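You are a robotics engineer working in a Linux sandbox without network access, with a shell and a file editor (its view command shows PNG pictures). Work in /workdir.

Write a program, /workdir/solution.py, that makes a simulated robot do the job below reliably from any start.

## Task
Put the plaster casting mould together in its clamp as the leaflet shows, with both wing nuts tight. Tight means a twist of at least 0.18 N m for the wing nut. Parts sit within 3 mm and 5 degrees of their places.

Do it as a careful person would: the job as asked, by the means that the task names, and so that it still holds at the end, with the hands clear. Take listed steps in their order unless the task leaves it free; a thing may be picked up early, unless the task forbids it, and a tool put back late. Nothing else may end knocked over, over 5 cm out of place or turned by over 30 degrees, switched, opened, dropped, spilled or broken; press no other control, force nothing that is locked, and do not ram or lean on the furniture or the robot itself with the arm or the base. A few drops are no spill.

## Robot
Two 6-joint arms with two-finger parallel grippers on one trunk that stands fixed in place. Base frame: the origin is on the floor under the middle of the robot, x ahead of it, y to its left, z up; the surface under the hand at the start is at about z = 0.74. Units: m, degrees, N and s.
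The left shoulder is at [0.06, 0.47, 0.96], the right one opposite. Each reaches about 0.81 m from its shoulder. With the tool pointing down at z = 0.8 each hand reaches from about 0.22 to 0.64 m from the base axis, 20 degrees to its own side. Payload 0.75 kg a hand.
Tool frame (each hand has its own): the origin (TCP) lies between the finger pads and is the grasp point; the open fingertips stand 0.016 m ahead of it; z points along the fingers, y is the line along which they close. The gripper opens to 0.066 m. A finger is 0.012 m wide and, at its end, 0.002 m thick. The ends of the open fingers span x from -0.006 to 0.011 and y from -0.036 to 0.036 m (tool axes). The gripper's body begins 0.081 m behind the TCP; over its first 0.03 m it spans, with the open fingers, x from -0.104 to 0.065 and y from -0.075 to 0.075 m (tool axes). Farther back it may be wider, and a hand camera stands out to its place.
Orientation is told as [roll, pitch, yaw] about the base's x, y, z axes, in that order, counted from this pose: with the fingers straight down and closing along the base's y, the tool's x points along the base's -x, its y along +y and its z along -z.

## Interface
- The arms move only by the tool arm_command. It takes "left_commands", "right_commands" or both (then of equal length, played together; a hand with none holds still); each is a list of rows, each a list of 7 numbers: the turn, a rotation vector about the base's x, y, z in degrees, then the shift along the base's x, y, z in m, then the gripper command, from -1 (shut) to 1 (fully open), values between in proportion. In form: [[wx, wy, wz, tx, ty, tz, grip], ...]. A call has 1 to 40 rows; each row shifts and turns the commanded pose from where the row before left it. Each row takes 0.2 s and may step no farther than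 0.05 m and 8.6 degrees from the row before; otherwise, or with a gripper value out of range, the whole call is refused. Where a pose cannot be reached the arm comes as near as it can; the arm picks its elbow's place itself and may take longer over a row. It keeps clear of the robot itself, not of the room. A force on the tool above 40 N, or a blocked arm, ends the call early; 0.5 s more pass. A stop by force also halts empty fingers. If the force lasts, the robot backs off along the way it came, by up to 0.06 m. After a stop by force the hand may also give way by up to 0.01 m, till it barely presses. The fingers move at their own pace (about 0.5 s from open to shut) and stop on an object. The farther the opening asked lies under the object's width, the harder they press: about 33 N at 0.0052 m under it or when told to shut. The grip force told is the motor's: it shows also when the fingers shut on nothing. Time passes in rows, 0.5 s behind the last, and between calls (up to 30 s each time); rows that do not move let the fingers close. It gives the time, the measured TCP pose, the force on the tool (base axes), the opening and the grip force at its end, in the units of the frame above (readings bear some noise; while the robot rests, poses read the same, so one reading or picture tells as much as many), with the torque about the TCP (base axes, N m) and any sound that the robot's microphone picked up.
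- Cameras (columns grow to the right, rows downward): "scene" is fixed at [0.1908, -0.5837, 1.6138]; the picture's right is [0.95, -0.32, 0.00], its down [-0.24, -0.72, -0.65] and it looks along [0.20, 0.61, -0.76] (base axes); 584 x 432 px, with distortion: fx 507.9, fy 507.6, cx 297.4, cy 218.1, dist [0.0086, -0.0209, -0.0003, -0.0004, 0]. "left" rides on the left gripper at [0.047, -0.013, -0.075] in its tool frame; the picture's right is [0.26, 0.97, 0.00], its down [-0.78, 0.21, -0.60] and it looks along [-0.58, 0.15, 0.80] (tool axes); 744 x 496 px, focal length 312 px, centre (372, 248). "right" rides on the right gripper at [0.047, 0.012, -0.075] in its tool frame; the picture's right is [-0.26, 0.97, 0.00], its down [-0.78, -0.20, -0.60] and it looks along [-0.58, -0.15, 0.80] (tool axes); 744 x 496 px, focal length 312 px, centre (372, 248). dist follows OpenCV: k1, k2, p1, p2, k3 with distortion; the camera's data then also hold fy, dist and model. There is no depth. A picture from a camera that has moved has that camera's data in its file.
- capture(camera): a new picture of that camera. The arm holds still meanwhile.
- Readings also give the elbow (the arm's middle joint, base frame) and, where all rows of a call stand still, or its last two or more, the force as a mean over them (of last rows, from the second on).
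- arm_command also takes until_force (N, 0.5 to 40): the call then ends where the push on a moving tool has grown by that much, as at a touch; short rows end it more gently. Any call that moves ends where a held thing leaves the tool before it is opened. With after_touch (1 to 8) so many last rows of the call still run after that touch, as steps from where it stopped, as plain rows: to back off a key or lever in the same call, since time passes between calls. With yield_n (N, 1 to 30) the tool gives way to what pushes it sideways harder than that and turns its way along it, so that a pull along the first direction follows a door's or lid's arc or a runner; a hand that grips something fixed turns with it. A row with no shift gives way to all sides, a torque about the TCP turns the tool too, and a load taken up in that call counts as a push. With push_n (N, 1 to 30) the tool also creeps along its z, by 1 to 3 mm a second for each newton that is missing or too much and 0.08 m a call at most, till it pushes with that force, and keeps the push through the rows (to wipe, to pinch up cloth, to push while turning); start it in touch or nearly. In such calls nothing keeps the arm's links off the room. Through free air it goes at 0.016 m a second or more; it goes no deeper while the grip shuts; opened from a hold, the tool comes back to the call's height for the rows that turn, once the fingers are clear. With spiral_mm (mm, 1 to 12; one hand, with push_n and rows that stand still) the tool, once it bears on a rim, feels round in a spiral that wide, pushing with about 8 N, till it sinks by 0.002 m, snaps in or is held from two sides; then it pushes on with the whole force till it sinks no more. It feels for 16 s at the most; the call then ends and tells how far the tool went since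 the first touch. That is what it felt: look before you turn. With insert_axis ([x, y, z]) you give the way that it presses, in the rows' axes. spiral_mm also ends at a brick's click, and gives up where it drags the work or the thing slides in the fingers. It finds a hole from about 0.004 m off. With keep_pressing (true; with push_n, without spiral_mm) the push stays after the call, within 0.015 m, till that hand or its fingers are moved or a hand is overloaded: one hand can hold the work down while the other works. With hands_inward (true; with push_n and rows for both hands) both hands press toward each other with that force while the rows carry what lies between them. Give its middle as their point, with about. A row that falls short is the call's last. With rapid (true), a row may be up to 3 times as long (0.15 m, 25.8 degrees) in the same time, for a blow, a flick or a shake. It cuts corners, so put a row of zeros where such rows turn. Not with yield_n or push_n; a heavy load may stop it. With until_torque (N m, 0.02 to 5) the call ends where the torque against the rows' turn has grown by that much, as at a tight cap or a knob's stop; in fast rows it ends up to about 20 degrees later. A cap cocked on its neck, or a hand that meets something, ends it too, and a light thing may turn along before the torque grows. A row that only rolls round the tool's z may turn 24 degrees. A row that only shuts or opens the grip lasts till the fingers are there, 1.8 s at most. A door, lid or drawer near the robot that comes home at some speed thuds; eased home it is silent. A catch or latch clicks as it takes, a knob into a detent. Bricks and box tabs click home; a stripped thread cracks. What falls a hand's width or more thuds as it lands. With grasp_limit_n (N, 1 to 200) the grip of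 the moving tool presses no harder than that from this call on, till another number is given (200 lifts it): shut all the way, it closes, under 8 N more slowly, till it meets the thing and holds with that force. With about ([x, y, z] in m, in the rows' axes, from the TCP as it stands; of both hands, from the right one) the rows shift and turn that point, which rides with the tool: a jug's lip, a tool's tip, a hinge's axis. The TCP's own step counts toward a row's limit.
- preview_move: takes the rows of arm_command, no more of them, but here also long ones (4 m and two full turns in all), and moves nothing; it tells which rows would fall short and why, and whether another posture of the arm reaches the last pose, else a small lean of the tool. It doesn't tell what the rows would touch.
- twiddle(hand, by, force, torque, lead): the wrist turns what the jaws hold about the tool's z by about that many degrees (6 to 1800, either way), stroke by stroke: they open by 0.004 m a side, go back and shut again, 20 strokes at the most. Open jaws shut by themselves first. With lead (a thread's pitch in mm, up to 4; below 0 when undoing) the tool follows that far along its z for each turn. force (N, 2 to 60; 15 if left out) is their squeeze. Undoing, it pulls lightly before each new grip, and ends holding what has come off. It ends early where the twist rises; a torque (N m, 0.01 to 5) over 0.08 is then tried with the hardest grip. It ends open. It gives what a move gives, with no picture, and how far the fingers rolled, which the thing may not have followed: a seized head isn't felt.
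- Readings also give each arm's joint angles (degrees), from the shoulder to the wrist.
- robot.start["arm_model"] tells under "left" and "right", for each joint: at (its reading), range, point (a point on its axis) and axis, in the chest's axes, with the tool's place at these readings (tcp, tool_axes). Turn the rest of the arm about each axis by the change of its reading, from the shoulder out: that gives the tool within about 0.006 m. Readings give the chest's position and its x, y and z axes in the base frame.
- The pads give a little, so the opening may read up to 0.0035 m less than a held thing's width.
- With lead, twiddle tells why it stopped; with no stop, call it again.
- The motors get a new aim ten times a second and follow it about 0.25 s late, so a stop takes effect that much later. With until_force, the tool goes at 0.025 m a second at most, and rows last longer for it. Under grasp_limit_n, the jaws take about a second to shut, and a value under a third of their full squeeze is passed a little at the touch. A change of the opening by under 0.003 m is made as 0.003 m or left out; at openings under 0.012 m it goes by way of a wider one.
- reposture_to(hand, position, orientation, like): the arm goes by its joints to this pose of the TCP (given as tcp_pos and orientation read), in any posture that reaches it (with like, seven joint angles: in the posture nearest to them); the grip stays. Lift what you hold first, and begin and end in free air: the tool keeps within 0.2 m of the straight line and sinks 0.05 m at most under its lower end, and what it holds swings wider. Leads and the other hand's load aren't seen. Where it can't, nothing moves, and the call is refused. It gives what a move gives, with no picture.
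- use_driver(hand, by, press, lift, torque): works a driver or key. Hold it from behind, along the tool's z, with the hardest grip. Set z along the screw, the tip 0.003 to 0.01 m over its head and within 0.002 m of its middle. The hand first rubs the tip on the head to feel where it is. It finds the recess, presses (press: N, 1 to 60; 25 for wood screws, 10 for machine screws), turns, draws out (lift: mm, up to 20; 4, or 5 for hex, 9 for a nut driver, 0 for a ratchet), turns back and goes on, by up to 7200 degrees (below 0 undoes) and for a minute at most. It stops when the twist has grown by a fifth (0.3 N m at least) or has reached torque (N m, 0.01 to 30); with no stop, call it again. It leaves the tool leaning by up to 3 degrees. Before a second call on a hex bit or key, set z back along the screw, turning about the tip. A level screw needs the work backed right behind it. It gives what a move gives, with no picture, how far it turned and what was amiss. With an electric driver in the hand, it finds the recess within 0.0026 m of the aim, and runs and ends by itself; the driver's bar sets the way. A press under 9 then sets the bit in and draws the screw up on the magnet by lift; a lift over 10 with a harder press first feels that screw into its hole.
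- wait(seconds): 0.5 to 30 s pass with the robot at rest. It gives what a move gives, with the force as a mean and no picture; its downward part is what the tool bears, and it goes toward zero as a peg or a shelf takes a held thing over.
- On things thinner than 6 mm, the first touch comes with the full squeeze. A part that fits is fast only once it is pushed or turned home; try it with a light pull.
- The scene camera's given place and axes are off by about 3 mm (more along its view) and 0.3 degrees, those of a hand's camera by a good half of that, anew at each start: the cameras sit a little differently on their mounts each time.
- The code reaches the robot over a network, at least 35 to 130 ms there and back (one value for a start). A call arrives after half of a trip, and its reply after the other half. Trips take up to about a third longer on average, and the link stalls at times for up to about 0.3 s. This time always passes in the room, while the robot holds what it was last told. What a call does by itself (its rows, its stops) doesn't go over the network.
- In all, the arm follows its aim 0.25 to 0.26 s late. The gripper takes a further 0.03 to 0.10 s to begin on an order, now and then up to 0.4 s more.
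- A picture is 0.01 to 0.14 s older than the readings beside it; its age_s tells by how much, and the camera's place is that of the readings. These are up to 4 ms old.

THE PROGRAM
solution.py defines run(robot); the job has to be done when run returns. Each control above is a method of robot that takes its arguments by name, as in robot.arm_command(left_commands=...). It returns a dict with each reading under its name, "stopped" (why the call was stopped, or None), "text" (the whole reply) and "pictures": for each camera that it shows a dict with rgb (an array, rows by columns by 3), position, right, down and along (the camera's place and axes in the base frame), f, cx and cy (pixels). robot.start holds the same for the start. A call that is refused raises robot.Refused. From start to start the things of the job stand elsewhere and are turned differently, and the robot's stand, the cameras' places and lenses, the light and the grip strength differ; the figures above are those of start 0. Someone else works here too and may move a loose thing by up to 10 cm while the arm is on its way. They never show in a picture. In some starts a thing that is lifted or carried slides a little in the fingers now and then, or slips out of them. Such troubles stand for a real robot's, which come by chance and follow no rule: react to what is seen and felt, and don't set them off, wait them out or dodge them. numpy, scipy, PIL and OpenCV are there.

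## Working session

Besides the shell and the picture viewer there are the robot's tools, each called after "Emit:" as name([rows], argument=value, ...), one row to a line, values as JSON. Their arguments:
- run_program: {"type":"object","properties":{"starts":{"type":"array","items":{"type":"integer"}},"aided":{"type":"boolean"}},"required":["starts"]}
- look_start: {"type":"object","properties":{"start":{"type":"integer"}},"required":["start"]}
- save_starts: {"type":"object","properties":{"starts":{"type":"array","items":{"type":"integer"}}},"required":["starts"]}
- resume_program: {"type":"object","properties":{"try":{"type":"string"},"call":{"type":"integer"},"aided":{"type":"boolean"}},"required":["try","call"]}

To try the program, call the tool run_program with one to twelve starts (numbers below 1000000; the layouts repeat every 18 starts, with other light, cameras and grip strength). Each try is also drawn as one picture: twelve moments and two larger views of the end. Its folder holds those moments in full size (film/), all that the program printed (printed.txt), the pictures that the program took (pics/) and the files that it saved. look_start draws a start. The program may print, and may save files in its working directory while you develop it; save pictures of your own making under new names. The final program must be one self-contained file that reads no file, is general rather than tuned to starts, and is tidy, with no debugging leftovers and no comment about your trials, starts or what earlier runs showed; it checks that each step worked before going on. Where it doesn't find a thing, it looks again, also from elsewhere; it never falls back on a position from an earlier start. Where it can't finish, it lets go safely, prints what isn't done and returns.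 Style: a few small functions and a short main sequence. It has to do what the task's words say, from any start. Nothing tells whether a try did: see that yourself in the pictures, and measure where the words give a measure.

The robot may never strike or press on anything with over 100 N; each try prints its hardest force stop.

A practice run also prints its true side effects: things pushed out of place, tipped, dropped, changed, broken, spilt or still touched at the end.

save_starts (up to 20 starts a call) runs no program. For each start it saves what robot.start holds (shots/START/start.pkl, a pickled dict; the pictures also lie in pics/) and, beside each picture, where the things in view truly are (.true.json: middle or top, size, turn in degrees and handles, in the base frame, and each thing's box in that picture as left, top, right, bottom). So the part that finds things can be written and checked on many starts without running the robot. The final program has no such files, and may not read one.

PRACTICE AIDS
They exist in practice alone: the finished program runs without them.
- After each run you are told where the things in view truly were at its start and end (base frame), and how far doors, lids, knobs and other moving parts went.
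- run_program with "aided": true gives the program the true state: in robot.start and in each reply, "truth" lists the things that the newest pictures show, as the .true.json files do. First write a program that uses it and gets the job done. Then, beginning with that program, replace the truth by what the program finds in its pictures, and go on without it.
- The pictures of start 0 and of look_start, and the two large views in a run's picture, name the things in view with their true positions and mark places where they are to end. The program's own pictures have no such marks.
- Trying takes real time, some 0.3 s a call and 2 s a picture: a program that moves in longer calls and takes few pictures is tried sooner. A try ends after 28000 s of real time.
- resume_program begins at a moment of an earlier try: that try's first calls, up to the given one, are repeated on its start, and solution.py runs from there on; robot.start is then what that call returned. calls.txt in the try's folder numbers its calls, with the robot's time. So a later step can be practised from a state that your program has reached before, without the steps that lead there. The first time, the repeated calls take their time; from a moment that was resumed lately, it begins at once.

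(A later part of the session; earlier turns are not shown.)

Emit:
run_program(starts=[36,37,38,39,40,41,43,52], aided=true)

```text
start 36: the program ran to its end; ended at 816 s after 325 calls; force stops 0; side effects: none; picture: runs/033_start36/film.png
truly, at the start (base frame, m): mould foot middle [0.335, 0.266, 0.754], turned 130.0 degrees; mould side middle [0.44, -0.287, 0.775], turned 176.0 degrees; mould side middle [0.316, -0.048, 0.775], turned -31.0 degrees; mould side middle [0.613, 0.074, 0.775], turned 25.0 degrees; mould side middle [0.619, -0.157, 0.775], turned -78.0 degrees; pouring collar middle [0.369, 0.451, 0.751], turned 80.0 degrees; clamp bar middle [0.518, 0.3, 0.746], turned 78.0 degrees; wing nut middle [0.555, -0.334, 0.75], turned -33.0 degrees; wing nut middle [0.357, -0.148, 0.75], turned 101.0 degrees
truly, at the end (base frame, m): mould foot middle [0.485, 0.001, 0.772], turned 180.0 degrees; mould side middle [0.516, 0.001, 0.807], turned 90.0 degrees; mould side middle [0.484, 0.031, 0.807], turned -180.0 degrees; mould side middle [0.25, -0.049, 0.755], turned -95.0 degrees; mould side middle [0.485, -0.029, 0.807], turned 0.0 degrees; pouring collar middle [0.369, 0.451, 0.751], turned 80.0 degrees; clamp bar middle [0.518, 0.3, 0.746], turned 78.0 degrees; wing nut middle [0.555, -0.334, 0.75], turned -33.0 degrees; wing nut middle [0.357, -0.148, 0.75], turned 101.0 degrees
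fo75 co94 ba88 si?0 si100 si88 si94 nu?0 nu?5  6.9s
[267 624s] look 102 right cl95 le79 co96 ba98 si?0 nu97 nu? jump [ 0.9 -0.7 -0.6  0.1 -0.1 -0. ] 5.3s
[270 638s] look 103 left le79 si?0 nu? jump [ 0.1  0.3  0.  -0.  -0.  -0.1] 1.6s
[272 642s] look 104 left le79 si?0 nu? jump [ 0.4  0.3 -0.1  0.1  0.  -0. ] 2.1s
[274 647s] look 105 left le79 si?0 nu? jump [-0.3  0.9  0.5  0.   0.1 -0.1] 0.6s
[277 656s] look 106 right cl78 le79 fo95 si?0 si97 si99 nu79 nu94 jump [-0.1  0.1  0.8  0.1  0.1  0. ] 3.2s
[279 662s] look 107 right cl90 le79 fo88 si?0 si93 si90 si97 jump [ 0.7 -0.7  0.6  0.  -0.1  0.2] 0.7s
[281 667s] look 108 right cl60 le79 fo94 si?0 nu89 nu95 jump [-1.3  0.2 -0.8 -0.1  0.1  0.1] 1.9s
[283 673s] look 109 right le79 si?0 jump [ 0.3 -0.1  0.5  0.  -0.  -0.2] 0.1s
[285 676s] look 110 right le79 si?0 nu83 jump [-0.4 -0.5  0.2  0.1 -0.  -0.1] 2.5s
[287 681s] look 111 right le79 si?0 jump [-0.4  0.3  0.4 -0.1  0.1 -0. ] 0.9s
[290 690s] look 112 left cl87 le79 fo92 ba98 si?0 si100 si100 si91 jump [ 0.2 -0.   0.2  0.3  0.1  0.3] 4.2s
[292 698s] look 113 left cl86 le79 fo94 si?0 si95 si97 si92 nu90 jump [-0.1 -0.1 -0.1 -0.2 -0.2 -0.1] 2.6s
[294 705s] look 114 left cl86 le79 fo90 co99 ba97 si?0 si72 si13 jump [ 0.9 -0.6  0.3 -0.1  0.1 -0.3] 4.1s
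[296 713s] look 115 left le79 ba98 si?0 jump [-0.8  0.5 -0.6  0.1  0.   0. ] 0.8s
[298 717s] look 116 left le79 co100 ba97 si?0 jump [ 0.  -0.6  0.6 -0.  -0.1 -0.2] 4.2s
[300 726s] look 117 left le79 si?0 jump [ 0.1  0.2 -0.2  0.1  0.   0. ] 1.8s
[302 730s] look 118 left le79 si?0 jump [ 0.5  0.  -0.1  0.1  0.1 -0. ] 2.2s
[304 736s] look 119 left le79 si?0 jump [-0.7  0.6  0.5  0.   0.1 -0.1] 1.0s
[306 740s] look 120 left le79 si?0 jump [ 0.1  0.6 -0.1  0.1 -0.1  0.1] 1.2s
[309 750s] look 121 right cl92 le79 fo90 ba97 si?0 si82 jump [-0.  -2.   0.4 -0.2  0.3 -0.1] 2.2s
[311 755s] look 122 right cl90 le79 fo94 co88 ba95 si?0 si74 nu88 jump [ 1.5 -0.3 -0.5  0.2 -0.  -0.1] 6.7s
[313 768s] look 123 right le79 si?0 jump [ 0.2  0.7  1.   0.1 -0.   0.1] 0.5s
[315 772s] look 124 right le79 si?0 jump [-0.3 -0.6 -0.3  0.1  0.1  0. ] 0.1s
[318 783s] look 125 left le79 si?0 jump [-0.6  0.7  0.3 -0.  -0.1 -0. ] 2.0s
[321 797s] look 126 right le79 si?0 jump [-0.1 -0.7  0.3  0.1  0.1 -0. ] 0.2s
[324 809s] look 127 left le79 si?0 jump [-0.8  0.7  0.3 -0.   0.  -0.1] 1.4s
Stopped: the side was not found. Not done: front side, collar, bar, left wing nut, right wing nut, tightening.
[325 816s] MARK end
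[325 816s] real 1100 cpu 259

start 37: the program ran to its end; ended at 1707 s after 1058 calls; force stops 1, the hardest at 40 N; side effects: none; picture: runs/033_start37/film.png
truly, at the start (base frame, m): mould foot middle [0.481, 0.252, 0.754], turned 154.0 degrees; mould side middle [0.579, -0.138, 0.775], turned -86.0 degrees; mould side middle [0.432, -0.034, 0.775], turned 154.0 degrees; mould side middle [0.567, -0.354, 0.775], turned 164.0 degrees; mould side middle [0.323, -0.118, 0.775], turned -125.0 degrees; pouring collar middle [0.476, 0.444, 0.751], turned 51.0 degrees; clamp bar middle [0.661, 0.426, 0.746], turned 56.0 degrees; wing nut middle [0.597, -0.271, 0.75], turned 16.0 degrees; wing nut middle [0.445, 0.037, 0.75], turned 45.0 degrees
truly, at the end (base frame, m): mould foot middle [0.586, 0.05, 0.772], turned 90.0 degrees; mould side middle [0.556, 0.049, 0.807], turned -90.0 degrees; mould side middle [0.586, 0.019, 0.807], turned 0.0 degrees; mould side middle [0.586, 0.08, 0.807], turned -180.0 degrees; pouring collar middle [0.586, 0.049, 0.847], turned -180.0 degrees; clamp bar middle [0.585, 0.051, 0.864], turned -91.0 degrees; wing nut middle [0.585, -0.035, 0.88], turned -176.0 degrees; wing nut middle [0.585, 0.135, 0.88], turned 16.0 degrees
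0.7 -0.4 -0.6 -0.4]
[1022 1667s] roll 36 T 0.11 w 23.2 lag [-0.9 -1.4 -1.2 -0.6 -0.  -0.4]
[1023 1668s] roll 46 T 0.14 w 23.2 lag [-0.9 -1.3 -1.4 -0.5 -0.1 -0.6]
[1024 1668s] roll 56 T 0.09 w 22.8 lag [-0.9 -1.3 -1.4 -0.4 -0.4 -0.5]
[1025 1669s] roll 67 T 0.08 w 21.2 lag [-0.8 -1.5 -0.5 -0.3 -0.8 -0.4]
[1026 1670s] roll 77 T 0.09 w 21.6 lag [-0.8 -1.5 -0.6 -0.3 -0.2 -0.3]
[1027 1671s] roll 86 T 0.05 w 21.6 lag [-0.7 -1.5 -0.5 -0.  -0.2 -0.6]
[1028 1672s] roll 97 T 0.04 w 21.6 lag [-0.3 -1.5 -0.4 -0.  -0.  -0.1]
[1029 1672s] roll 107 T 0.07 w 21.6 lag [-0.3 -1.5 -0.2  0.  -0.5 -0.4]
[1030 1673s] roll 116 T 0.05 w 21.6 lag [-0.2 -1.4 -0.8  0.   0.4 -0.5]
[1031 1674s] roll 126 T 0.10 w 21.6 lag [-0.2 -1.4 -0.1  0.1 -0.4 -0.4]
[1032 1675s] roll 137 T 0.08 w 21.6 lag [-0.2 -1.5 -0.1  0.1 -0.1 -0.3]
[1033 1676s] roll 147 T 0.06 w 21.6 lag [-0.2 -1.5 -0.3 -0.1 -0.2 -0.3]
[1034 1676s] roll 156 T 0.09 w 21.6 lag [-0.2 -1.4 -0.7  0.1  0.1 -0.7]
[1036 1677s] look 191 left cl79 le81 fo72 co98 ba52 nu88 nu76 jump [-1.5  0.9  0.8 -0.   0.3  0.2] 1.3s
[1036 1677s] REL met -18 gap -0.24 yaw 109 [(124, -91.0, 0), (140, -176.0, 0), (140, 19.0, 0)]
[1038 1682s]   settle 1 calls miss [ 0.2 -0.6 -0.3] max 0.6 q [31. 53. 38.  3. 77. 52.]
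[1040 1684s] roll -22 T 0.08 w 21.6 lag [ 0.3 -2.2 -0.2  0.  -0.3 -0.5]
[1041 1685s] roll -12 T 0.04 w 21.6 lag [ 0.2 -2.2 -0.  -0.2 -0.3 -0.3]
[1042 1686s] roll -2 T 0.10 w 22.4 lag [ 0.  -2.  -0.5 -0.   0.6 -0.5]
[1043 1688s] STOPPED stopped in row 1 (left hand): the held thing left the tool; the commanded pose is now the measured one
[1043 1688s] roll 8 T 0.02 w 21.2 lag [0. 0. 0. 0. 0. 0.]
[1046 1690s] look 192 left cl86 le81 fo82 co100 ba71 nu89 jump [ 1.  -0.9 -1.1 -0.2 -0.2 -0.1] 1.0s
[1046 1690s] REL met -17 gap -0.20 yaw 109 [(124, -91.0, 0), (140, -176.0, 0), (140, 19.0, 0)]
[1050 1695s]   settle 3 calls miss [-0.4 -0.2 -2. ] max 0.8 q [31. 53. 37.  2. 78. 52.]
[1052 1697s] roll -22 T 0.07 w 22.4 lag [-0.3 -2.4 -0.2 -0.2 -0.3 -0.4]
[1053 1698s] roll -12 T 0.05 w 22.8 lag [-0.3 -2.4 -0.2 -0.2 -0.2 -0.6]
[1054 1699s] roll -3 T 0.13 w 22.8 lag [-0.4 -2.3 -0.2 -0.2  0.2 -0.9]
[1055 1700s] roll 6 T 1.04 w 25.6 lag [-0.4 -2.2 -0.4 -0.3  0.6 -2. ]
[1057 1701s] look 193 left cl87 le81 fo79 co100 ba71 nu86 jump [-0.3 -0.1 -0.7  0.  -0.  -0. ] 1.0s
[1057 1701s] REL met -17 gap 0.02 yaw 106 [(124, -91.0, 0), (140, -176.0, 0), (140, 16.0, 0)]
The mould is together and both wing nuts are tight.
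[1058 1707s] MARK end
[1058 1707s] real 2128 cpu 397

start 38: the program ran to its end; ended at 1177 s after 687 calls; force stops 0; side effects: none; picture: runs/033_start38/film.png
truly, at the start (base frame, m): mould foot middle [0.427, 0.229, 0.754], turned -1.0 degrees; mould side middle [0.544, -0.203, 0.775], turned 157.0 degrees; mould side middle [0.464, -0.331, 0.775], turned 127.0 degrees; mould side middle [0.635, 0.075, 0.775], turned -61.0 degrees; mould side middle [0.626, -0.325, 0.775], turned -74.0 degrees; pouring collar middle [0.468, 0.42, 0.751], turned -178.0 degrees; clamp bar middle [0.72, 0.291, 0.746], turned -12.0 degrees; wing nut middle [0.433, -0.213, 0.75], turned -40.0 degrees; wing nut middle [0.298, -0.268, 0.75], turned -61.0 degrees
truly, at the end (base frame, m): mould foot middle [0.486, 0.0, 0.772], turned -90.0 degrees; mould side middle [0.486, -0.03, 0.807], turned 0.0 degrees; mould side middle [0.456, 0.0, 0.807], turned -90.0 degrees; mould side middle [0.485, 0.031, 0.807], turned -180.0 degrees; pouring collar middle [0.485, 0.0, 0.847], turned 0.0 degrees; clamp bar middle [0.486, 0.0, 0.864], turned -90.0 degrees; wing nut middle [0.485, 0.085, 0.88], turned 83.0 degrees; wing nut middle [0.485, -0.085, 0.88], turned 90.0 degrees
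646 1118s] roll -0 T 0.23 w 22.1 lag [ 0.1 -1.1  0.2  0.1  0.6 -1.3]
[647 1119s] roll 9 T 0.24 w 22.1 lag [ 0.1 -1.   0.1  0.   0.5 -1.3]
[648 1120s] roll 20 T 0.26 w 22.4 lag [ 0.1 -1.1  0.2 -0.   0.4 -1.2]
[649 1121s] roll 30 T 0.28 w 22.4 lag [ 0.1 -0.9 -0.2 -0.1  0.7 -1.3]
[650 1122s] roll 40 T 0.32 w 22.4 lag [ 0.1 -0.9 -0.2 -0.   0.5 -1.2]
[651 1122s] roll 50 T 0.36 w 22.4 lag [ 0.1 -0.9 -0.2 -0.1  0.5 -1.1]
[652 1123s] roll 59 T 0.38 w 22.4 lag [ 0.1 -0.9 -0.2 -0.1  0.3 -1.3]
[653 1124s] roll 69 T 0.43 w 22.8 lag [ 0.1 -0.9 -0.2 -0.   0.3 -1.4]
[654 1125s] roll 79 T 0.42 w 23.1 lag [ 0.2 -0.9 -0.1 -0.1  0.1 -1.3]
[655 1125s] roll 89 T 0.42 w 23.4 lag [ 0.3 -1.   0.1 -0.3 -0.1 -1.7]
[656 1126s] roll 99 T 0.54 w 23.4 lag [ 0.3 -1.  -0.  -0.3 -0.  -1.7]
[658 1128s] look 169 left cl85 le78 fo76 co99 ba74 nu76 jump [-0.  -1.  -0.7 -0.   0.   0. ] 1.0s
[658 1128s] REL met -34 gap -0.34 yaw 179 [(124, -90.0, 0), (140, 89.0, 0), (140, 97.0, 0)]
[662 1139s] look 170 right cl83 le78 fo50 co99 ba98 nu88 jump [ 0.6 -0.3 -1.1 -0.  -0.1  0.1] 1.1s
[662 1139s] SPANNER right wing nut right tilt 4 gap -0.45
[664 1142s]   settle 1 calls miss [-0.4 -0.3 -1.9] max 0.8 q [ 43.  46.  51.  -0.  78. -56.]
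[666 1145s] roll -25 T 0.05 w 21.8 lag [-0.3 -0.3 -1.9 -0.1  0.9  0.8]
[667 1145s] roll -15 T 0.16 w 22.1 lag [-0.  -0.4 -1.8 -0.   1.   0.8]
[668 1146s] roll -6 T 0.49 w 23.4 lag [-0.  -0.3 -2.   0.1  1.6  1.4]
[669 1148s] roll 4 T 0.57 w 25.7 lag [-0.  -0.4 -1.9  0.4  1.3  1.3]
[671 1149s] look 171 right cl91 le78 fo49 co99 ba94 nu87 jump [ 0.2 -0.3  0.1 -0.   0.   0.1] 1.0s
[671 1149s] REL met -19 gap -0.24 yaw 0 [(124, -90.0, 0), (140, 89.0, 0), (140, 90.0, 0)]
[675 1160s] look 172 left cl95 le78 fo61 co98 ba96 nu86 jump [ 0.4  0.2 -0.5  0.1  0.  -0.2] 1.0s
[675 1160s] SPANNER left wing nut left tilt 4 gap -0.21
[679 1166s]   settle 3 calls miss [-0.1  0.1 -0.9] max 0.3 q [ 42.  46.  49.   1.  80. 129.]
[681 1168s] roll -103 T 0.07 w 21.5 lag [-0.1 -2.9  1.2  0.3 -1.  -1.2]
[682 1169s] roll -92 T 0.07 w 21.5 lag [-0.1 -2.6  0.6  0.1 -0.5 -1. ]
[683 1170s] roll -82 T 0.11 w 21.8 lag [-0.1 -2.6  0.6  0.5 -0.7 -1.2]
[684 1170s] roll -73 T 0.62 w 23.4 lag [ 0.1 -2.5  0.6  0.2 -0.7 -1.9]
[686 1172s] look 173 left cl100 le78 co100 ba97 nu94 jump [-0.3  0.5  0.1 -0.1  0.1  0.1] 0.8s
[686 1172s] REL met -96 gap -0.03 yaw 173 [(124, -90.0, 0), (140, 83.0, 0), (140, 90.0, 0)]
The mould is together and both wing nuts are tight.
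[687 1177s] MARK end
[687 1177s] real 1457 cpu 268

start 39: the program ran to its end; ended at 1315 s after 734 calls; force stops 0; side effects: none; picture: runs/033_start39/film.png
truly, at the start (base frame, m): mould foot middle [0.502, 0.153, 0.754], turned -168.0 degrees; mould side middle [0.383, -0.015, 0.775], turned -22.0 degrees; mould side middle [0.393, -0.311, 0.775], turned 148.0 degrees; mould side middle [0.682, -0.22, 0.775], turned 38.0 degrees; mould side middle [0.5, -0.306, 0.775], turned -57.0 degrees; pouring collar middle [0.547, 0.311, 0.751], turned -115.0 degrees; clamp bar middle [0.67, 0.225, 0.746], turned 88.0 degrees; wing nut middle [0.709, -0.348, 0.75], turned 34.0 degrees; wing nut middle [0.609, -0.487, 0.75], turned -32.0 degrees
truly, at the end (base frame, m): mould foot middle [0.536, -0.049, 0.772], turned 180.0 degrees; mould side middle [0.536, -0.08, 0.807], turned 1.0 degrees; mould side middle [0.506, -0.05, 0.807], turned -90.0 degrees; mould side middle [0.567, -0.049, 0.807], turned 90.0 degrees; mould side middle [0.536, -0.02, 0.807], turned -180.0 degrees; pouring collar middle [0.537, -0.051, 0.847], turned -90.0 degrees; clamp bar middle [0.536, -0.05, 0.864], turned -90.0 degrees; wing nut middle [0.535, -0.135, 0.88], turned -56.0 degrees; wing nut middle [0.535, 0.035, 0.881], turned 87.0 degrees
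-0.9  0.2 -2.7] max 1.3 q [41. 52. 41.  4. 69.  4.]
[694 1249s] roll 19 T 0.05 w 22.4 lag [-0.2 -1.  -0.4  0.  -0.6 -0.6]
[695 1250s] roll 30 T 0.09 w 22.4 lag [-0.2 -1.2 -0.   0.1 -0.3 -0.5]
[696 1251s] roll 40 T 0.07 w 22.4 lag [-0.4 -1.1 -0.1 -0.1 -0.5 -0.3]
[697 1252s] roll 50 T 0.13 w 21.8 lag [-0.5 -1.1 -0.2 -0.3 -0.3 -0.5]
[698 1253s] roll 59 T 0.43 w 23.4 lag [-0.5 -1.  -0.4 -0.4 -0.1 -0.8]
[699 1254s] roll 69 T 0.43 w 23.6 lag [-0.5 -1.3  0.2 -0.4 -0.8 -1.1]
[700 1255s] roll 79 T 0.49 w 23.8 lag [-0.5 -1.3  0.2 -0.4 -0.8 -1.4]
[701 1256s] roll 88 T 0.60 w 24.4 lag [-0.6 -1.3  0.1 -0.4 -0.8 -1.6]
[703 1257s] look 171 left cl91 le80 co98 ba75 nu73 nu78 jump [ 1.3 -1.1 -1.2 -0.2 -0.1 -0. ] 2.8s
[703 1257s] REL met 25 gap 0.28 yaw 20 [(124, -90.0, 0), (140, -56.0, 0), (141, 110.0, 0)]
[707 1270s] look 172 right cl83 le80 fo44 co100 ba90 nu89 jump [-0.1  0.8 -0.2  0.4 -0.   0.1] 1.2s
[707 1270s] SPANNER right wing nut right tilt 4 gap -0.02
[709 1274s]   settle 1 calls miss [ 0.   0.3 -3.4] max 1.2 q [ 35.  50.  43.  -0.  84. -89.]
[711 1276s] roll -59 T 0.04 w 22.4 lag [-0.1 -2.4 -0.1  0.4 -0.1  0.5]
[712 1277s] roll -49 T 0.18 w 23.0 lag [-0.1 -2.5  0.1  0.2 -0.1  0.4]
[713 1278s] roll -39 T 0.24 w 23.2 lag [-0.2 -2.4  0.3  0.3  0.2  0.6]
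[714 1279s] roll -31 T 0.92 w 24.8 lag [-0.2 -2.5  0.7  0.3  0.1  2.1]
[716 1280s] look 173 right cl90 le80 fo90 co100 ba75 nu92 nu80 jump [ 0.5  0.1  0.3 -0.1  0.1 -0.1] 3.0s
[716 1280s] REL met -54 gap -0.36 yaw 34 [(124, -90.0, 0), (140, -56.0, 0), (141, 110.0, 0)]
[720 1294s] look 174 left cl91 le80 fo42 co100 ba74 nu82 jump [ 1.   0.   0.7 -0.1 -0.2 -0.2] 0.8s
[720 1294s] SPANNER left wing nut left tilt 19 gap 0.18
[724 1300s]   settle 3 calls miss [-1.   0.4  1.7] max 1.2 q [ 41.  52.  40.   5.  69. 145.]
[726 1302s] roll -120 T 0.01 w 22.4 lag [ 0.1 -2.  -0.9  0.2  0.4 -0.4]
[727 1303s] roll -110 T 0.04 w 22.4 lag [ 0.1 -1.8 -1.1  0.1  0.6 -0. ]
[728 1304s] roll -100 T 0.06 w 22.4 lag [ 0.3 -1.9 -1.   0.4  0.6 -0.3]
[729 1305s] roll -91 T 0.42 w 23.6 lag [ 0.4 -1.8 -1.1  0.1  0.6 -0.8]
[730 1307s] roll -81 T 0.43 w 23.8 lag [ 0.5 -1.8 -1.1 -0.1  0.6 -0.9]
[731 1307s] roll -71 T 0.60 w 24.8 lag [ 0.5 -1.7 -1.2  0.1  0.8 -1.4]
[733 1309s] look 175 left cl93 le80 co95 ba84 nu91 jump [ 0.  -0.3 -0.3 -0.1 -0.   0.2] 0.8s
[733 1309s] REL met -115 gap 0.19 yaw 176 [(124, -90.0, 0), (140, -56.0, 0), (141, 87.0, 0)]
The mould is together and both wing nuts are tight.
[734 1315s] MARK end
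[734 1315s] real 1749 cpu 373

start 40: the program ran to its end; ended at 1231 s after 689 calls; force stops 0; side effects: none; picture: runs/033_start40/film.png
truly, at the start (base frame, m): mould foot middle [0.351, 0.371, 0.754], turned -149.0 degrees; mould side middle [0.571, -0.103, 0.775], turned 55.0 degrees; mould side middle [0.397, 0.222, 0.775], turned -6.0 degrees; mould side middle [0.486, 0.025, 0.775], turned 168.0 degrees; mould side middle [0.385, -0.091, 0.775], turned 62.0 degrees; pouring collar middle [0.39, 0.631, 0.751], turned -61.0 degrees; clamp bar middle [0.683, 0.358, 0.746], turned 83.0 degrees; wing nut middle [0.692, 0.111, 0.75], turned 162.0 degrees; wing nut middle [0.405, 0.107, 0.75], turned 135.0 degrees
truly, at the end (base frame, m): mould foot middle [0.535, 0.251, 0.772], turned -180.0 degrees; mould side middle [0.505, 0.25, 0.807], turned -90.0 degrees; mould side middle [0.536, 0.28, 0.807], turned 180.0 degrees; mould side middle [0.566, 0.25, 0.807], turned 90.0 degrees; mould side middle [0.536, 0.22, 0.807], turned 0.0 degrees; pouring collar middle [0.537, 0.25, 0.847], turned 180.0 degrees; clamp bar middle [0.535, 0.251, 0.864], turned 91.0 degrees; wing nut middle [0.535, 0.165, 0.88], turned 128.0 degrees; wing nut middle [0.535, 0.335, 0.88], turned -97.0 degrees
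 0.1 -0.6]
[649 1182s] roll 20 T 0.21 w 20.3 lag [ 0.2 -1.5 -0.4  0.1  0.  -0.9]
[650 1182s] roll 30 T 0.22 w 20.3 lag [ 0.2 -1.5 -0.5  0.1 -0.  -1. ]
[651 1183s] roll 40 T 0.22 w 20.3 lag [ 0.2 -1.5 -0.5  0.2  0.  -0.8]
[652 1184s] roll 50 T 0.21 w 20.3 lag [ 0.2 -1.4 -0.6  0.1 -0.  -0.6]
[653 1185s] roll 60 T 0.27 w 20.3 lag [ 0.3 -1.3 -0.7  0.   0.1 -1. ]
[654 1186s] roll 70 T 0.27 w 20.3 lag [ 0.3 -1.4 -0.7  0.  -0.1 -0.7]
[655 1187s] roll 80 T 0.27 w 20.3 lag [ 0.4 -1.4 -0.8 -0.1  0.  -0.7]
[656 1187s] roll 90 T 0.38 w 20.5 lag [ 0.4 -1.4 -0.7  0.  -0.1 -1.2]
[657 1188s] roll 100 T 0.40 w 20.8 lag [ 0.4 -1.4 -0.7  0.  -0.1 -1.2]
[658 1189s] roll 109 T 0.50 w 21.1 lag [ 0.4 -1.3 -0.8 -0.   0.1 -1.3]
[659 1190s] roll 120 T 0.54 w 21.1 lag [ 0.6 -1.4 -0.7 -0.2 -0.  -1.1]
[661 1191s] look 189 left cl91 le80 fo58 co99 ba69 nu86 nu79 jump [ 1.3 -2.  -0.9 -0.2 -0.1 -0. ] 1.2s
[661 1191s] REL met -24 gap 0.04 yaw 2 [(124, 91.0, 0), (140, 137.0, 0), (140, -88.0, 0)]
[664 1198s] look 190 left cl67 le80 co100 ba73 nu83 jump [-0.1 -0.1 -0.2 -0.2 -0.2 -0.1] 0.8s
[664 1198s] SPANNER right wing nut left tilt 4 gap -0.64
[668 1203s]   settle 3 calls miss [ 0.2 -0.7 -0.7] max 0.7 q [ 33.  45.  53.  -2.  79. -11.]
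[670 1205s] roll 40 T 0.05 w 22.1 lag [-0.2 -0.5 -1.6 -0.   0.5 -0.6]
[671 1206s] roll 50 T 0.05 w 22.1 lag [-0.2 -0.5 -1.5  0.1  0.3 -0.6]
[672 1207s] roll 60 T 0.43 w 22.9 lag [-0.3 -0.5 -1.4 -0.2  0.2 -1. ]
[673 1208s] roll 68 T 1.05 w 22.9 lag [-0.2 -0.7 -1.  -0.4 -0.3 -2.2]
[675 1209s] look 191 left cl94 le80 co100 ba96 nu85 jump [ 0.2  0.1  0.7  0.   0.  -0.1] 0.8s
[675 1209s] REL met 46 gap -0.54 yaw 38 [(124, 91.0, 0), (140, 128.0, 0), (140, -88.0, 0)]
[678 1216s] look 192 left le80 fo41 co82 ba60 nu87 jump [ 1.3  1.6  1.1 -0.2 -0.1  0.1] 1.0s
[678 1216s] SPANNER left wing nut left tilt 4 gap 0.32
[681 1221s]   settle 2 calls miss [-0.9  0.3 -0.9] max 1.0 q [ 17.  29.  81.  -2.  66. 107.]
[683 1223s] roll -78 T 0.03 w 22.1 lag [ 0.2 -0.8 -0.4  0.   0.2 -0.8]
[684 1224s] roll -68 T 0.09 w 22.1 lag [ 0.1 -0.8 -0.4  0.1  0.3 -0.9]
[685 1224s] roll -58 T 0.32 w 23.4 lag [ 0.2 -0.8 -0.4  0.4  0.7 -1.2]
[686 1225s] roll -49 T 0.63 w 23.4 lag [ 0.4 -0.9 -0.4 -0.1  0.7 -1.6]
[688 1226s] look 193 left cl99 le80 co100 ba94 nu93 jump [-1.1 -0.4 -0.7 -0.2  0.   0. ] 0.7s
[688 1226s] REL met -72 gap 0.14 yaw 173 [(124, 91.0, 0), (140, 128.0, 0), (140, -97.0, 0)]
The mould is together and both wing nuts are tight.
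[689 1231s] MARK end
[689 1231s] real 1564 cpu 331

start 41: the program ran to its end; ended at 1136 s after 646 calls; force stops 0; side effects: none; picture: runs/033_start41/film.png
truly, at the start (base frame, m): mould foot middle [0.373, 0.192, 0.754], turned 62.0 degrees; mould side middle [0.619, -0.093, 0.775], turned 75.0 degrees; mould side middle [0.476, -0.407, 0.775], turned -112.0 degrees; mould side middle [0.321, -0.018, 0.775], turned -132.0 degrees; mould side middle [0.559, -0.326, 0.775], turned 90.0 degrees; pouring collar middle [0.334, 0.444, 0.751], turned 114.0 degrees; clamp bar middle [0.58, 0.334, 0.746], turned -43.0 degrees; wing nut middle [0.372, -0.216, 0.75], turned -89.0 degrees; wing nut middle [0.45, -0.195, 0.75], turned 96.0 degrees
truly, at the end (base frame, m): mould foot middle [0.486, 0.0, 0.772], turned 0.0 degrees; mould side middle [0.455, 0.001, 0.807], turned -90.0 degrees; mould side middle [0.486, -0.029, 0.807], turned 0.0 degrees; mould side middle [0.486, 0.031, 0.807], turned -180.0 degrees; mould side middle [0.516, 0.001, 0.807], turned 90.0 degrees; pouring collar middle [0.487, 0.0, 0.847], turned -180.0 degrees; clamp bar middle [0.485, -0.001, 0.864], turned -90.0 degrees; wing nut middle [0.485, -0.085, 0.88], turned -132.0 degrees; wing nut middle [0.485, 0.085, 0.88], turned -131.0 degrees
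]
[604 1073s] roll 30 T 0.20 w 22.6 lag [-0.4 -2.4  0.1 -0.1  0.3 -1. ]
[605 1074s] roll 40 T 0.26 w 22.6 lag [-0.4 -2.3 -0.1 -0.1  0.4 -0.9]
[606 1074s] roll 50 T 0.26 w 22.9 lag [-0.4 -2.3 -0.1  0.   0.3 -1.4]
[607 1075s] roll 60 T 0.25 w 23.3 lag [-0.4 -2.1 -0.4  0.1  0.5 -1.2]
[608 1076s] roll 70 T 0.25 w 23.4 lag [-0.3 -2.2 -0.2  0.1  0.3 -1.2]
[609 1077s] roll 80 T 0.27 w 23.4 lag [-0.2 -2.1 -0.4 -0.   0.4 -0.7]
[610 1078s] roll 90 T 0.32 w 23.2 lag [-0.2 -2.1 -0.4 -0.1  0.4 -1.3]
[611 1079s] roll 99 T 0.36 w 23.4 lag [-0.1 -2.  -0.4 -0.1  0.4 -1.5]
[612 1080s] roll 109 T 0.45 w 23.5 lag [-0.1 -2.  -0.5 -0.1  0.5 -1.5]
[613 1081s] roll 120 T 0.50 w 23.6 lag [-0.  -2.  -0.6 -0.2  0.5 -1.3]
[614 1081s] roll 129 T 0.56 w 23.9 lag [ 0.  -2.  -0.5 -0.2  0.5 -1.6]
[616 1083s] look 167 left cl94 le77 fo52 co98 ba50 nu69 jump [ 0.1 -1.9 -0.6  0.   0.3  0.1] 3.1s
[616 1083s] REL met -24 gap -0.02 yaw 147 [(124, -90.0, 0), (140, -129.0, 0), (140, -123.0, 0)]
[620 1096s] look 168 right cl90 le77 fo44 co96 ba94 nu89 jump [-0.1  0.7  0.4 -0.1  0.2 -0. ] 1.0s
[620 1096s] SPANNER right wing nut right tilt 4 gap -0.20
[624 1101s]   settle 3 calls miss [1.  0.2 0.4] max 1.0 q [42. 48. 47. -1. 83. -7.]
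[626 1103s] roll 21 T 0.08 w 21.6 lag [-0.3 -0.8 -2.9  0.1  1.2  0.2]
[627 1104s] roll 31 T 0.06 w 21.7 lag [-0.2 -0.9 -2.7  0.1  0.9 -0. ]
[628 1104s] roll 40 T 0.12 w 22.1 lag [-0.1 -0.8 -2.9  0.2  1.2  0.6]
[629 1105s] roll 49 T 0.87 w 24.2 lag [-0.  -0.7 -3.   0.3  1.   1.8]
[631 1107s] look 169 right cl62 le77 co72 ba65 nu92 jump [ 0.5  0.6 -0.5  0.1 -0.  -0.2] 2.8s
[631 1107s] REL met 26 gap -0.28 yaw 138 [(124, -90.0, 0), (140, -132.0, 0), (140, -123.0, 0)]
[635 1120s] look 170 left cl93 le77 fo53 co99 ba96 nu80 jump [ 1.7  0.8 -0.1 -0.2 -0.2 -0.2] 1.0s
[635 1120s] SPANNER left wing nut left tilt 4 gap 0.23
[638 1124s]   settle 2 calls miss [ 0.5 -0.8 -1.1] max 1.0 q [ 42.  45.  52.   3.  77. 100.]
[640 1127s] roll -70 T 0.07 w 22.0 lag [-0.3 -1.2  0.1  0.1 -0.3 -1. ]
[641 1128s] roll -60 T 0.17 w 22.8 lag [-0.2 -1.1 -0.1  0.1 -0.2 -1. ]
[642 1129s] roll -50 T 0.30 w 23.4 lag [-0.1 -1.2  0.1 -0.   0.4 -0.9]
[643 1129s] roll -41 T 0.58 w 23.6 lag [-0.  -1.2  0.  -0.2  0.5 -2. ]
[645 1131s] look 171 left cl90 le77 co77 ba59 nu86 jump [-0.3  0.8 -0.9 -0.  -0.  -0.1] 1.0s
[645 1131s] REL met -64 gap 0.06 yaw 139 [(124, -90.0, 0), (140, -132.0, 0), (140, -131.0, 0)]
The mould is together and both wing nuts are tight.
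[646 1136s] MARK end
[646 1136s] real 1447 cpu 285

start 43: the program ran to its end; ended at 993 s after 465 calls; force stops 0; side effects: none; picture: runs/033_start43/film.png
truly, at the start (base frame, m): mould foot middle [0.38, 0.238, 0.754], turned -66.0 degrees; mould side middle [0.527, -0.052, 0.775], turned -26.0 degrees; mould side middle [0.435, -0.244, 0.775], turned -134.0 degrees; mould side middle [0.542, -0.302, 0.775], turned -113.0 degrees; mould side middle [0.523, -0.153, 0.775], turned 109.0 degrees; pouring collar middle [0.527, 0.418, 0.751], turned -25.0 degrees; clamp bar middle [0.726, 0.434, 0.746], turned 58.0 degrees; wing nut middle [0.314, -0.046, 0.75], turned -65.0 degrees; wing nut middle [0.465, 0.099, 0.75], turned 22.0 degrees
truly, at the end (base frame, m): mould foot middle [0.585, 0.1, 0.772], turned 1.0 degrees; mould side middle [0.586, 0.07, 0.807], turned 1.0 degrees; mould side middle [0.555, 0.099, 0.807], turned -90.0 degrees; mould side middle [0.682, 0.084, 0.767], turned 90.0 degrees; mould side middle [0.585, 0.131, 0.807], turned -180.0 degrees; pouring collar middle [0.586, 0.101, 0.847], turned -180.0 degrees; clamp bar middle [0.586, 0.099, 0.864], turned -90.0 degrees; wing nut middle [0.293, -0.073, 0.747], turned -10.0 degrees; wing nut middle [0.585, 0.185, 0.888], turned 120.0 degrees
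81 fo87 nu87 jump [-0.7  0.7  0.7  0.1 -0.2  0. ] 0.5s
[439 906s]   settle 1 calls miss [-0.5  1.2 -0.4] max 1.3 q [ 36.  41.  93.  41.  26. 117.]
[442 908s] look 164 left cl99 le81 fo79 nu87 jump [-0.8  1.2  0.2  0.   0.1  0. ] 0.5s
[442 908s]   held w 38.8 sc 0.8726828098297119 [ -3.8   0.1  22.3  -1.1 -29.9  -0.5] off [-119.1  -86.7 -113.4] rot [  0.4   1.4 127.1] err [ 0.2 -3.1  0.6]
[442 908s] PICK nut left t30 s0 l0 w38 w 38.8 in hand [-0.2 -0.3 -0.9 -1.   0.1 -0.8] score 0.87
[442 908s] PLACE nut left wing nut [   0.    85.   137.8   -0.    -0.  -150. ] cost 0.0
[447 934s] look 165 left cl91 le81 co75 ba87 nu73 jump [-2.3 -0.8  3.1  0.1 -0.3  0. ] 1.0s
[448 934s] look 166 right cl58 le81 co100 ba52 nu23 jump [-2.4 -1.   0.3 -0.1 -0.   0. ] 0.9s
[448 934s]   held w 38.8 sc 0.4731084182858467 [ -4.1  -0.   23.1  -0.5 -29.7  -0.4] off [ 0.3 -0.4 22.3] rot [ 0.8 -0.1 -0.5] err [ 1.4 -4.2  1.2]
[450 943s]   settle 2 calls miss [ 0.9 -1.3  4.6] max 2.4 q [  37.   46.   52.  -27.   75. -104.]
[451 943s] look 167 left cl91 le81 co81 ba84 nu65 jump [-1.3  0.4  0.1  0.  -0.1  0.1] 1.1s
[452 943s] look 168 right cl55 le81 co98 ba51 nu25 jump [-0.4 -0.   0.4 -0.1 -0.   0. ] 1.0s
[452 943s]   held w 38.8 sc 0.4463568478822708 [ -4.3  -0.   23.4  -0.2 -29.4  -0.3] off [-2.   2.1 11.1] rot [1.  0.5 0.1] err [ 1.2 -4.8  0. ]
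[453 951s]   settle 1 calls miss [-0.1  0.1 -0.3] max 0.2 q [  37.   45.   53.  -27.   74. -104.]
[455 952s] look 169 left cl88 le81 co80 ba89 nu72 jump [-1.9  0.1  0.9  0.   0.   0.1] 0.9s
[456 952s] look 170 right le81 co99 ba50 nu31 jump [ 0.3 -0.9  0.3 -0.1 -0.  -0.1] 0.9s
[456 952s]   held w 38.8 sc 0.5215910822153091 [ -4.5  -0.   23.7   0.  -29.6  -0.1] off [ 0.  -0.1  4.3] rot [-0.4 -0.4 -0.1] err [ 1.  -4.8  0.2]
[458 962s] look 171 left cl90 le81 fo78 co76 ba92 nu74 jump [-0.5  0.6  0.   0.1 -0.1 -0. ] 1.2s
[459 962s] look 172 right le81 co97 ba48 nu33 jump [-0.1 -0.5 -0.2  0.   0.  -0. ] 0.9s
[459 962s]   held w 38.8 sc 0.5381566733121872 [ -4.7  -0.1  23.7   0.1 -29.8  -0. ] off [-0.1 -0.1  0.1] rot [0.3 0.3 0.2] err [ 1.  -4.9  0.1]
[462 971s] look 173 left cl94 le81 co82 ba81 nu75 jump [-1.4 -0.5  0.5 -0.1  0.   0. ] 2.8s
[463 971s] look 174 right le81 co98 ba54 nu20 jump [-0.  -0.5 -0.4  0.  -0.1  0. ] 2.2s
[463 971s] PLACED nut off [  -0.1   -0.1    0.1    0.    -0.  -177.5] score 0.47 
[463 971s] MARK placed
Stopped: the nut is out of reach. Not done: right wing nut, tightening.
[465 992s] MARK end
[465 992s] real 1471 cpu 376

start 52: the program ran to its end; ended at 568 s after 240 calls; force stops 0; side effects: none; picture: runs/033_start52/film.png
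truly, at the start (base frame, m): mould foot middle [0.343, 0.307, 0.754], turned 65.0 degrees; mould side middle [0.304, -0.208, 0.775], turned 132.0 degrees; mould side middle [0.311, 0.04, 0.775], turned 118.0 degrees; mould side middle [0.727, -0.149, 0.775], turned -172.0 degrees; mould side middle [0.477, -0.181, 0.775], turned 112.0 degrees; pouring collar middle [0.381, 0.533, 0.751], turned 33.0 degrees; clamp bar middle [0.559, 0.402, 0.746], turned 118.0 degrees; wing nut middle [0.469, -0.021, 0.75], turned -30.0 degrees; wing nut middle [0.609, -0.045, 0.75], turned -173.0 degrees
truly, at the end (base frame, m): mould foot middle [0.485, 0.15, 0.772], turned 90.0 degrees; mould side middle [0.304, -0.208, 0.775], turned 132.0 degrees; mould side middle [0.516, 0.149, 0.807], turned 90.0 degrees; mould side middle [0.486, 0.179, 0.807], turned 180.0 degrees; mould side middle [0.37, -0.003, 0.755], turned 99.0 degrees; pouring collar middle [0.381, 0.533, 0.751], turned 33.0 degrees; clamp bar middle [0.559, 0.402, 0.746], turned 118.0 degrees; wing nut middle [0.469, -0.021, 0.75], turned -30.0 degrees; wing nut middle [0.609, -0.045, 0.75], turned -173.0 degrees
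85 si100 si? nu? nu87 jump [-0.3  1.1  0.3 -0.1 -0.1 -0.1] 0.7s
[217 507s]   held w 16.3 sc 0.848903238773346 [ -10.7   36.6   68.4   23.5   -0.6 -176.5] err [-0.2  3.1  0. ]
[217 507s] PICK side left t15 s0 l0 w16 w 16.3 in hand [ 1.4 -0.8  0.3 -0.7 -0.2  1.9] score 0.85
[217 507s] PLACE side left side [ 0.  0. 14.  0.  0.  0.] cost 0.0
[221 524s] look 77 left cl77 le81 fo36 si100 si50 si? nu? nu96 jump [-0.2  0.3  1.3  0.2 -0.2 -0.1] 0.9s
[222 524s] look 78 right cl87 le81 fo86 co89 ba83 si74 si69 si? nu90 nu90 jump [ 0.3 -0.4  2.9 -0.3  0.3 -0. ] 1.2s
[222 524s]   held w 16.2 sc 0.683116227388382 [ -11.8   37.9   66.8   26.4   -2.8 -176.2] off [-1.2  8.7 26.3] rot [-1.1  1.5 -0.4] err [0.1 2.9 1.3]
[224 533s]   settle 2 calls miss [-0.1 -1.9  3.6] max 2.3 q [  37.   28.   92.  -12.   48. -129.]
[225 533s] look 79 left cl72 le81 fo33 si99 si35 si? nu91 jump [ 1.   1.6  0.5 -0.1 -0.   0.1] 0.7s
[226 533s] look 80 right cl87 le81 fo87 co91 ba82 si84 si73 si? nu79 nu88 jump [ 1.  -0.2  0.1 -0.1  0.1  0. ] 1.0s
[226 533s]   held w 16.2 sc 0.6588772535324097 [ -13.3   38.8   66.8   27.7   -3.6 -175.5] off [-2.8  4.7 10.8] rot [-0.6  0.9 -0.6] err [-0.7  1.4  0.8]
[228 540s]   settle 2 calls miss [-1.2  0.1  1. ] max 1.2 q [  38.   29.   92.  -14.   48. -127.]
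[230 541s] look 81 left cl64 le81 fo84 si100 si47 si? nu71 jump [ 0.6  1.2  0.8 -0.2  0.1  0.1] 0.8s
[231 541s] look 82 right cl89 le81 fo90 co90 ba83 si86 si63 si? nu85 nu83 jump [ 0.5 -0.7  0.3 -0.   0.1 -0. ] 1.0s
[231 541s]   held w 16.2 sc 0.553923025727272 [ -13.4   38.9   67.    27.2   -3.7 -175.7] off [-2.1 -2.5  2.8] rot [-0.3 -0.3  0.3] err [-0.7  2.2 -0.2]
[233 546s] look 83 left cl61 le81 fo79 si100 si45 si? nu71 jump [ 0.   1.8  0.9 -0.1  0.1  0.1] 0.7s
[234 546s] look 84 right cl87 le81 fo90 co89 ba87 si88 si70 si? nu85 nu86 jump [ 0.2 -0.6  0.1 -0.   0.  -0. ] 1.0s
[234 546s]   held w 16.2 sc 0.70307257771492 [ -12.9   38.6   67.2   26.2   -4.8 -177.5] off [-0.8 -2.8  0.4] rot [-1.4 -0.9  1.6] err [-1.3  2.2 -0.6]
[237 551s] look 85 left cl76 le81 fo97 si100 si60 si? nu92 jump [ 0.   0.7  0.8 -0.3  0.1  0.1] 0.8s
[238 551s] look 86 right cl84 le81 fo88 co91 ba87 si91 si93 si? nu82 nu90 jump [ 0.3 -0.1  0.   0.   0.  -0. ] 1.1s
[238 551s] PLACED side off [ 0.4 -0.4  0.   0.   0.   0.1] score 0.81 
[238 551s] MARK placed
Stopped: the side is out of reach. Not done: right side, front side, collar, bar, left wing nut, right wing nut, tightening.
[240 568s] MARK end
[240 568s] real 955 cpu 252
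```

```bash
cd /workdir/dev; python ev.py 33
```

```text
== 033_start36 survey 18 | 28#10 foot l t-15/w42 (5,0) | 57#23 side r t30/w16 (-0) | 87#34 side r t35/w16 * () | 108#40 side l t15/w16 (1) | 138#51 side r t25/l5/w16 * () | 161#57 side r t-15/w16 (4,-0) | 191#70 side l t-20/l-20/w16 * () 
  !! Stopped: the side was not found. Not done: front side, collar, bar, left wing nut, right wing nut, tightening.
  real 1100 cpu 259
== 033_start37 survey 18 | 29#10 foot l t35/w42 (6,2) | 62#23 side l t30/l-5/w16 (0) | 94#34 side r t5/w16 * () | 116#40 side l t-25/w16 (3,1) | 149#53 side r t0/w16 * () | 172#59 side l t40/l5/w16 (2,0) | 207#72 side r t-20/w16 * () | 229#78 side l t-20/l5/w16 (6,0) | 262#91 collar l t30/w24 (8,0) | 298#104 bar l t40/w50 (25,15,2) | 341#119 nut l t-20/w38 (0) | 370#130 nut r t-35/w38 (13,1) | 395 l-nut l t13 g7.90: 7.1 6.6 6.1 5.5 5.1 4.5 4.0 3.4 2.8 2.2 1.5 | 478 r-nut r t28 g7.62: 7.0 6.5 6.0 5.4 4.8 4.4 4.0 3.6 3.3 3.0 3.0 2.4 2.0 2.6 2.0 1.4 | 616 r-nut r t28 g1.68: 1.4 1.0 1.0 0.5 0.1 -0.2 -0.8 0.2 | 823 l-nut l t13 g0.91: 0.2 0.1 | 865 r-nut r t28 g0.02: -0.5 -0.3 [917 STOP : force on tool passed its limit at 40 N ] [918 right hand out of reach, approached as far as the arm can: row 36] -0.4 -1.2 -0.2 -0.6 | 1001 l-nut l t13 g0.22: 0.2 -0.2 -0.2 0.0 
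  !! The mould is together and both wing nuts are tight.
  real 2128 cpu 397
== 033_start38 survey 18 | 27#10 foot l t-15/w42 (7,0) | 57#23 side r t30/w16 (1) | 88#34 side r t0/w16 * () | 113#40 side l t-15/w16 (0) | 142#51 side r t5/w16 (5,0) | 178#64 side l t-35/w16 * () | 198#70 side l t-15/w16 (6,1) | 230#83 collar l t-15/w24 (1) | 258#94 bar l t-30/w50 (24,18,0) | 299#109 nut r t0/w38 * () | 321#115 nut l t-5/w38 (8,0) | 353#128 nut r t15/w38 (4,-1) | 376 l-nut l t4 g7.98: 7.3 6.9 6.2 5.5 4.8 4.1 3.6 3.1 2.6 1.8 1.0 | 451 r-nut r t4 g7.51: 7.4 6.8 6.0 5.3 4.6 3.8 3.1 2.6 2.0 1.2 | 523 r-nut r t4 g1.72: 0.6 -0.1 -0.7 -0.5 | 619 l-nut l t4 g1.11: 0.2 -0.3 | 662 r-nut r t4 g-0.45: -0.2 | 675 l-nut l t4 g-0.21: -0.0 
  !! The mould is together and both wing nuts are tight.
  real 1457 cpu 268
== 033_start39 survey 18 | 30#10 foot l t45/w42 (5,5,6,16,4,-0) | 82#31 side r t-35/l-5/w16 (-1) | 111#42 side r t35/w16 (2,1) | 144#55 side r t-15/w16 (2,0) | 173#68 side r t-15/w16 (6,2) | 209#81 collar l t35/w24 (5,-0) | 240#94 bar l t20/l-10/w10 * () | 265#100 bar r t-30/w50 (22,13,-0) | 297#115 nut r t-35/w38 (7,0) | 332#128 nut r t-25/w18 (7,0) | 358 l-nut l t19 g7.69: 7.0 6.3 5.8 5.2 4.7 4.2 3.5 2.8 2.3 1.5 | 431 r-nut r t4 g7.55: 7.3 6.6 5.8 5.1 4.4 3.6 3.0 2.4 1.8 1.8 1.3 | 509 r-nut r t4 g1.61: 0.5 -0.0 -0.6 | 593 l-nut l t19 g1.20: 0.6 0.5 0.4 0.0 0.2 | 707 r-nut r t4 g-0.02: -0.3 | 720 l-nut l t19 g0.18: 0.1 
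  !! The mould is together and both wing nuts are tight.
  real 1749 cpu 373
== 033_start40 survey 40 
  !! Trying again, since the nut is not where it was.
  | 51#20 foot l t5/w42 (4,-0) | 81#33 side l t-15/w16 (0) | 109#44 side l t10/w16 (4,1) | 141#57 side r t5/w16 * () | 164#63 side l t0/w16 (6,0) | 196#76 side r t-20/w16 * () | 225#82 side l t5/w16 (1) | 252#93 collar l t5/w24 (5,0) | 284#106 bar l t0/l5/w10 * () | 306#112 bar l t0/w50 (27,14,0) | 338#127 nut l t5/w38 (7,1) 
  !! Trying again, since the fingers did not close on the nut as they should.
  | 380#143 nut l t-30/s6/w4 * [389 left hand out of reach, approached as far as the arm can: row 3 (] () [391 left hand out of reach, approached as far as the arm can: row 1 (] 
  !! Trying again, since the arm was stopped on its way.
  | 401#149 nut l t-5/w38 (6,0) | 425 l-nut l t4 g8.03: 7.4 6.9 6.3 5.7 5.2 4.7 4.2 3.6 2.9 2.1 0.9 | 503 r-nut l t4 g7.52: 7.0 6.5 5.9 5.2 4.7 4.3 3.8 3.2 2.7 2.5 0.9 | 583 r-nut l t4 g0.59: -0.5 -0.7 -0.6 | 639 l-nut l t4 g0.99: 0.0 | 664 r-nut l t4 g-0.64: -0.5 | 678 l-nut l t4 g0.32: 0.1 
  !! The mould is together and both wing nuts are tight.
  real 1564 cpu 331
== 033_start41 survey 24 | 34#13 foot l t-15/w42 (6,0) | 66#26 side r t-35/w16 (0) | 94#37 side l t-10/w16 (3,1) | 125#50 side r t15/w16 (4,0) | 157#63 side r t40/w16 * () | 180#69 side l t-15/w16 (0) | 206#80 collar l t15/w24 (9,0) | 238#93 bar l t-25/w50 (27,12,2) 
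  !! Trying again, since the nut is not where it was.
  | 277#109 nut r t5/w38 * () | 298#115 nut l t-5/w38 (7,0) | 331#128 nut r t-10/w38 (5,-0) | 355 l-nut l t4 g8.04: 7.4 7.0 6.3 5.6 5.0 4.5 4.0 3.6 3.1 2.2 1.3 | 437 r-nut r t4 g7.82: 7.4 6.8 5.9 5.1 4.2 3.6 3.0 2.4 1.8 1.2 | 512 r-nut r t4 g1.64: 0.3 -0.5 -0.3 | 593 l-nut l t4 g0.98: -0.0 | 620 r-nut r t4 g-0.20: -0.2 | 635 l-nut l t4 g0.23: 0.0 
  !! The mould is together and both wing nuts are tight.
  real 1447 cpu 285
== 033_start43 survey 22 | 33#12 foot l t-20/w42 (5,0) | 65#25 side r t-5/w16 * () | 86#31 side l t30/l-5/w16 (1) | 117#42 side r t5/w16 * () | 139#48 side l t-20/w16 (4,3,-6,10,14,3,-6,7,7,10,-2) | 209#79 side l t-35/w16 (4,6,15,14,5,3,2) | 260#102 side r t5/w16 * () | 281#108 side l t-20/w16 (0) | 309#119 collar l t-20/w24 (10,0) | 345#132 bar l t40/s-12/w50 * () 
  !! Trying again, since the bar has slipped out of the hand.
  
  !! Trying again, since the bar is not where it was.
  | 385#144 bar l t35/w50 (28,15,-0) | 426#159 nut l t-15/w38 
  !! Trying again, since the nut has slipped out of the hand.
  | 442#164 nut l t30/w38 (4,0) 
  !! Stopped: the nut is out of reach. Not done: right wing nut, tightening.
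  real 1471 cpu 376
== 033_start52 survey 49 | 58#25 foot l t5/w42 (5,4,15,20,4,0) | 111#46 side l t0/w16 (1) 
  !! Trying again, since the side has slipped out of the hand.
  | 156#60 side r t5/w16 * () | 179#66 side l t5/w16 
  !! Trying again, since the side has slipped out of the hand.
  | 193#70 side r t-55/w16 * () | 217#76 side l t15/w16 (3,0) 
  !! Stopped: the side is out of reach. Not done: right side, front side, collar, bar, left wing nut, right wing nut, tightening.
  real 955 cpu 252
```

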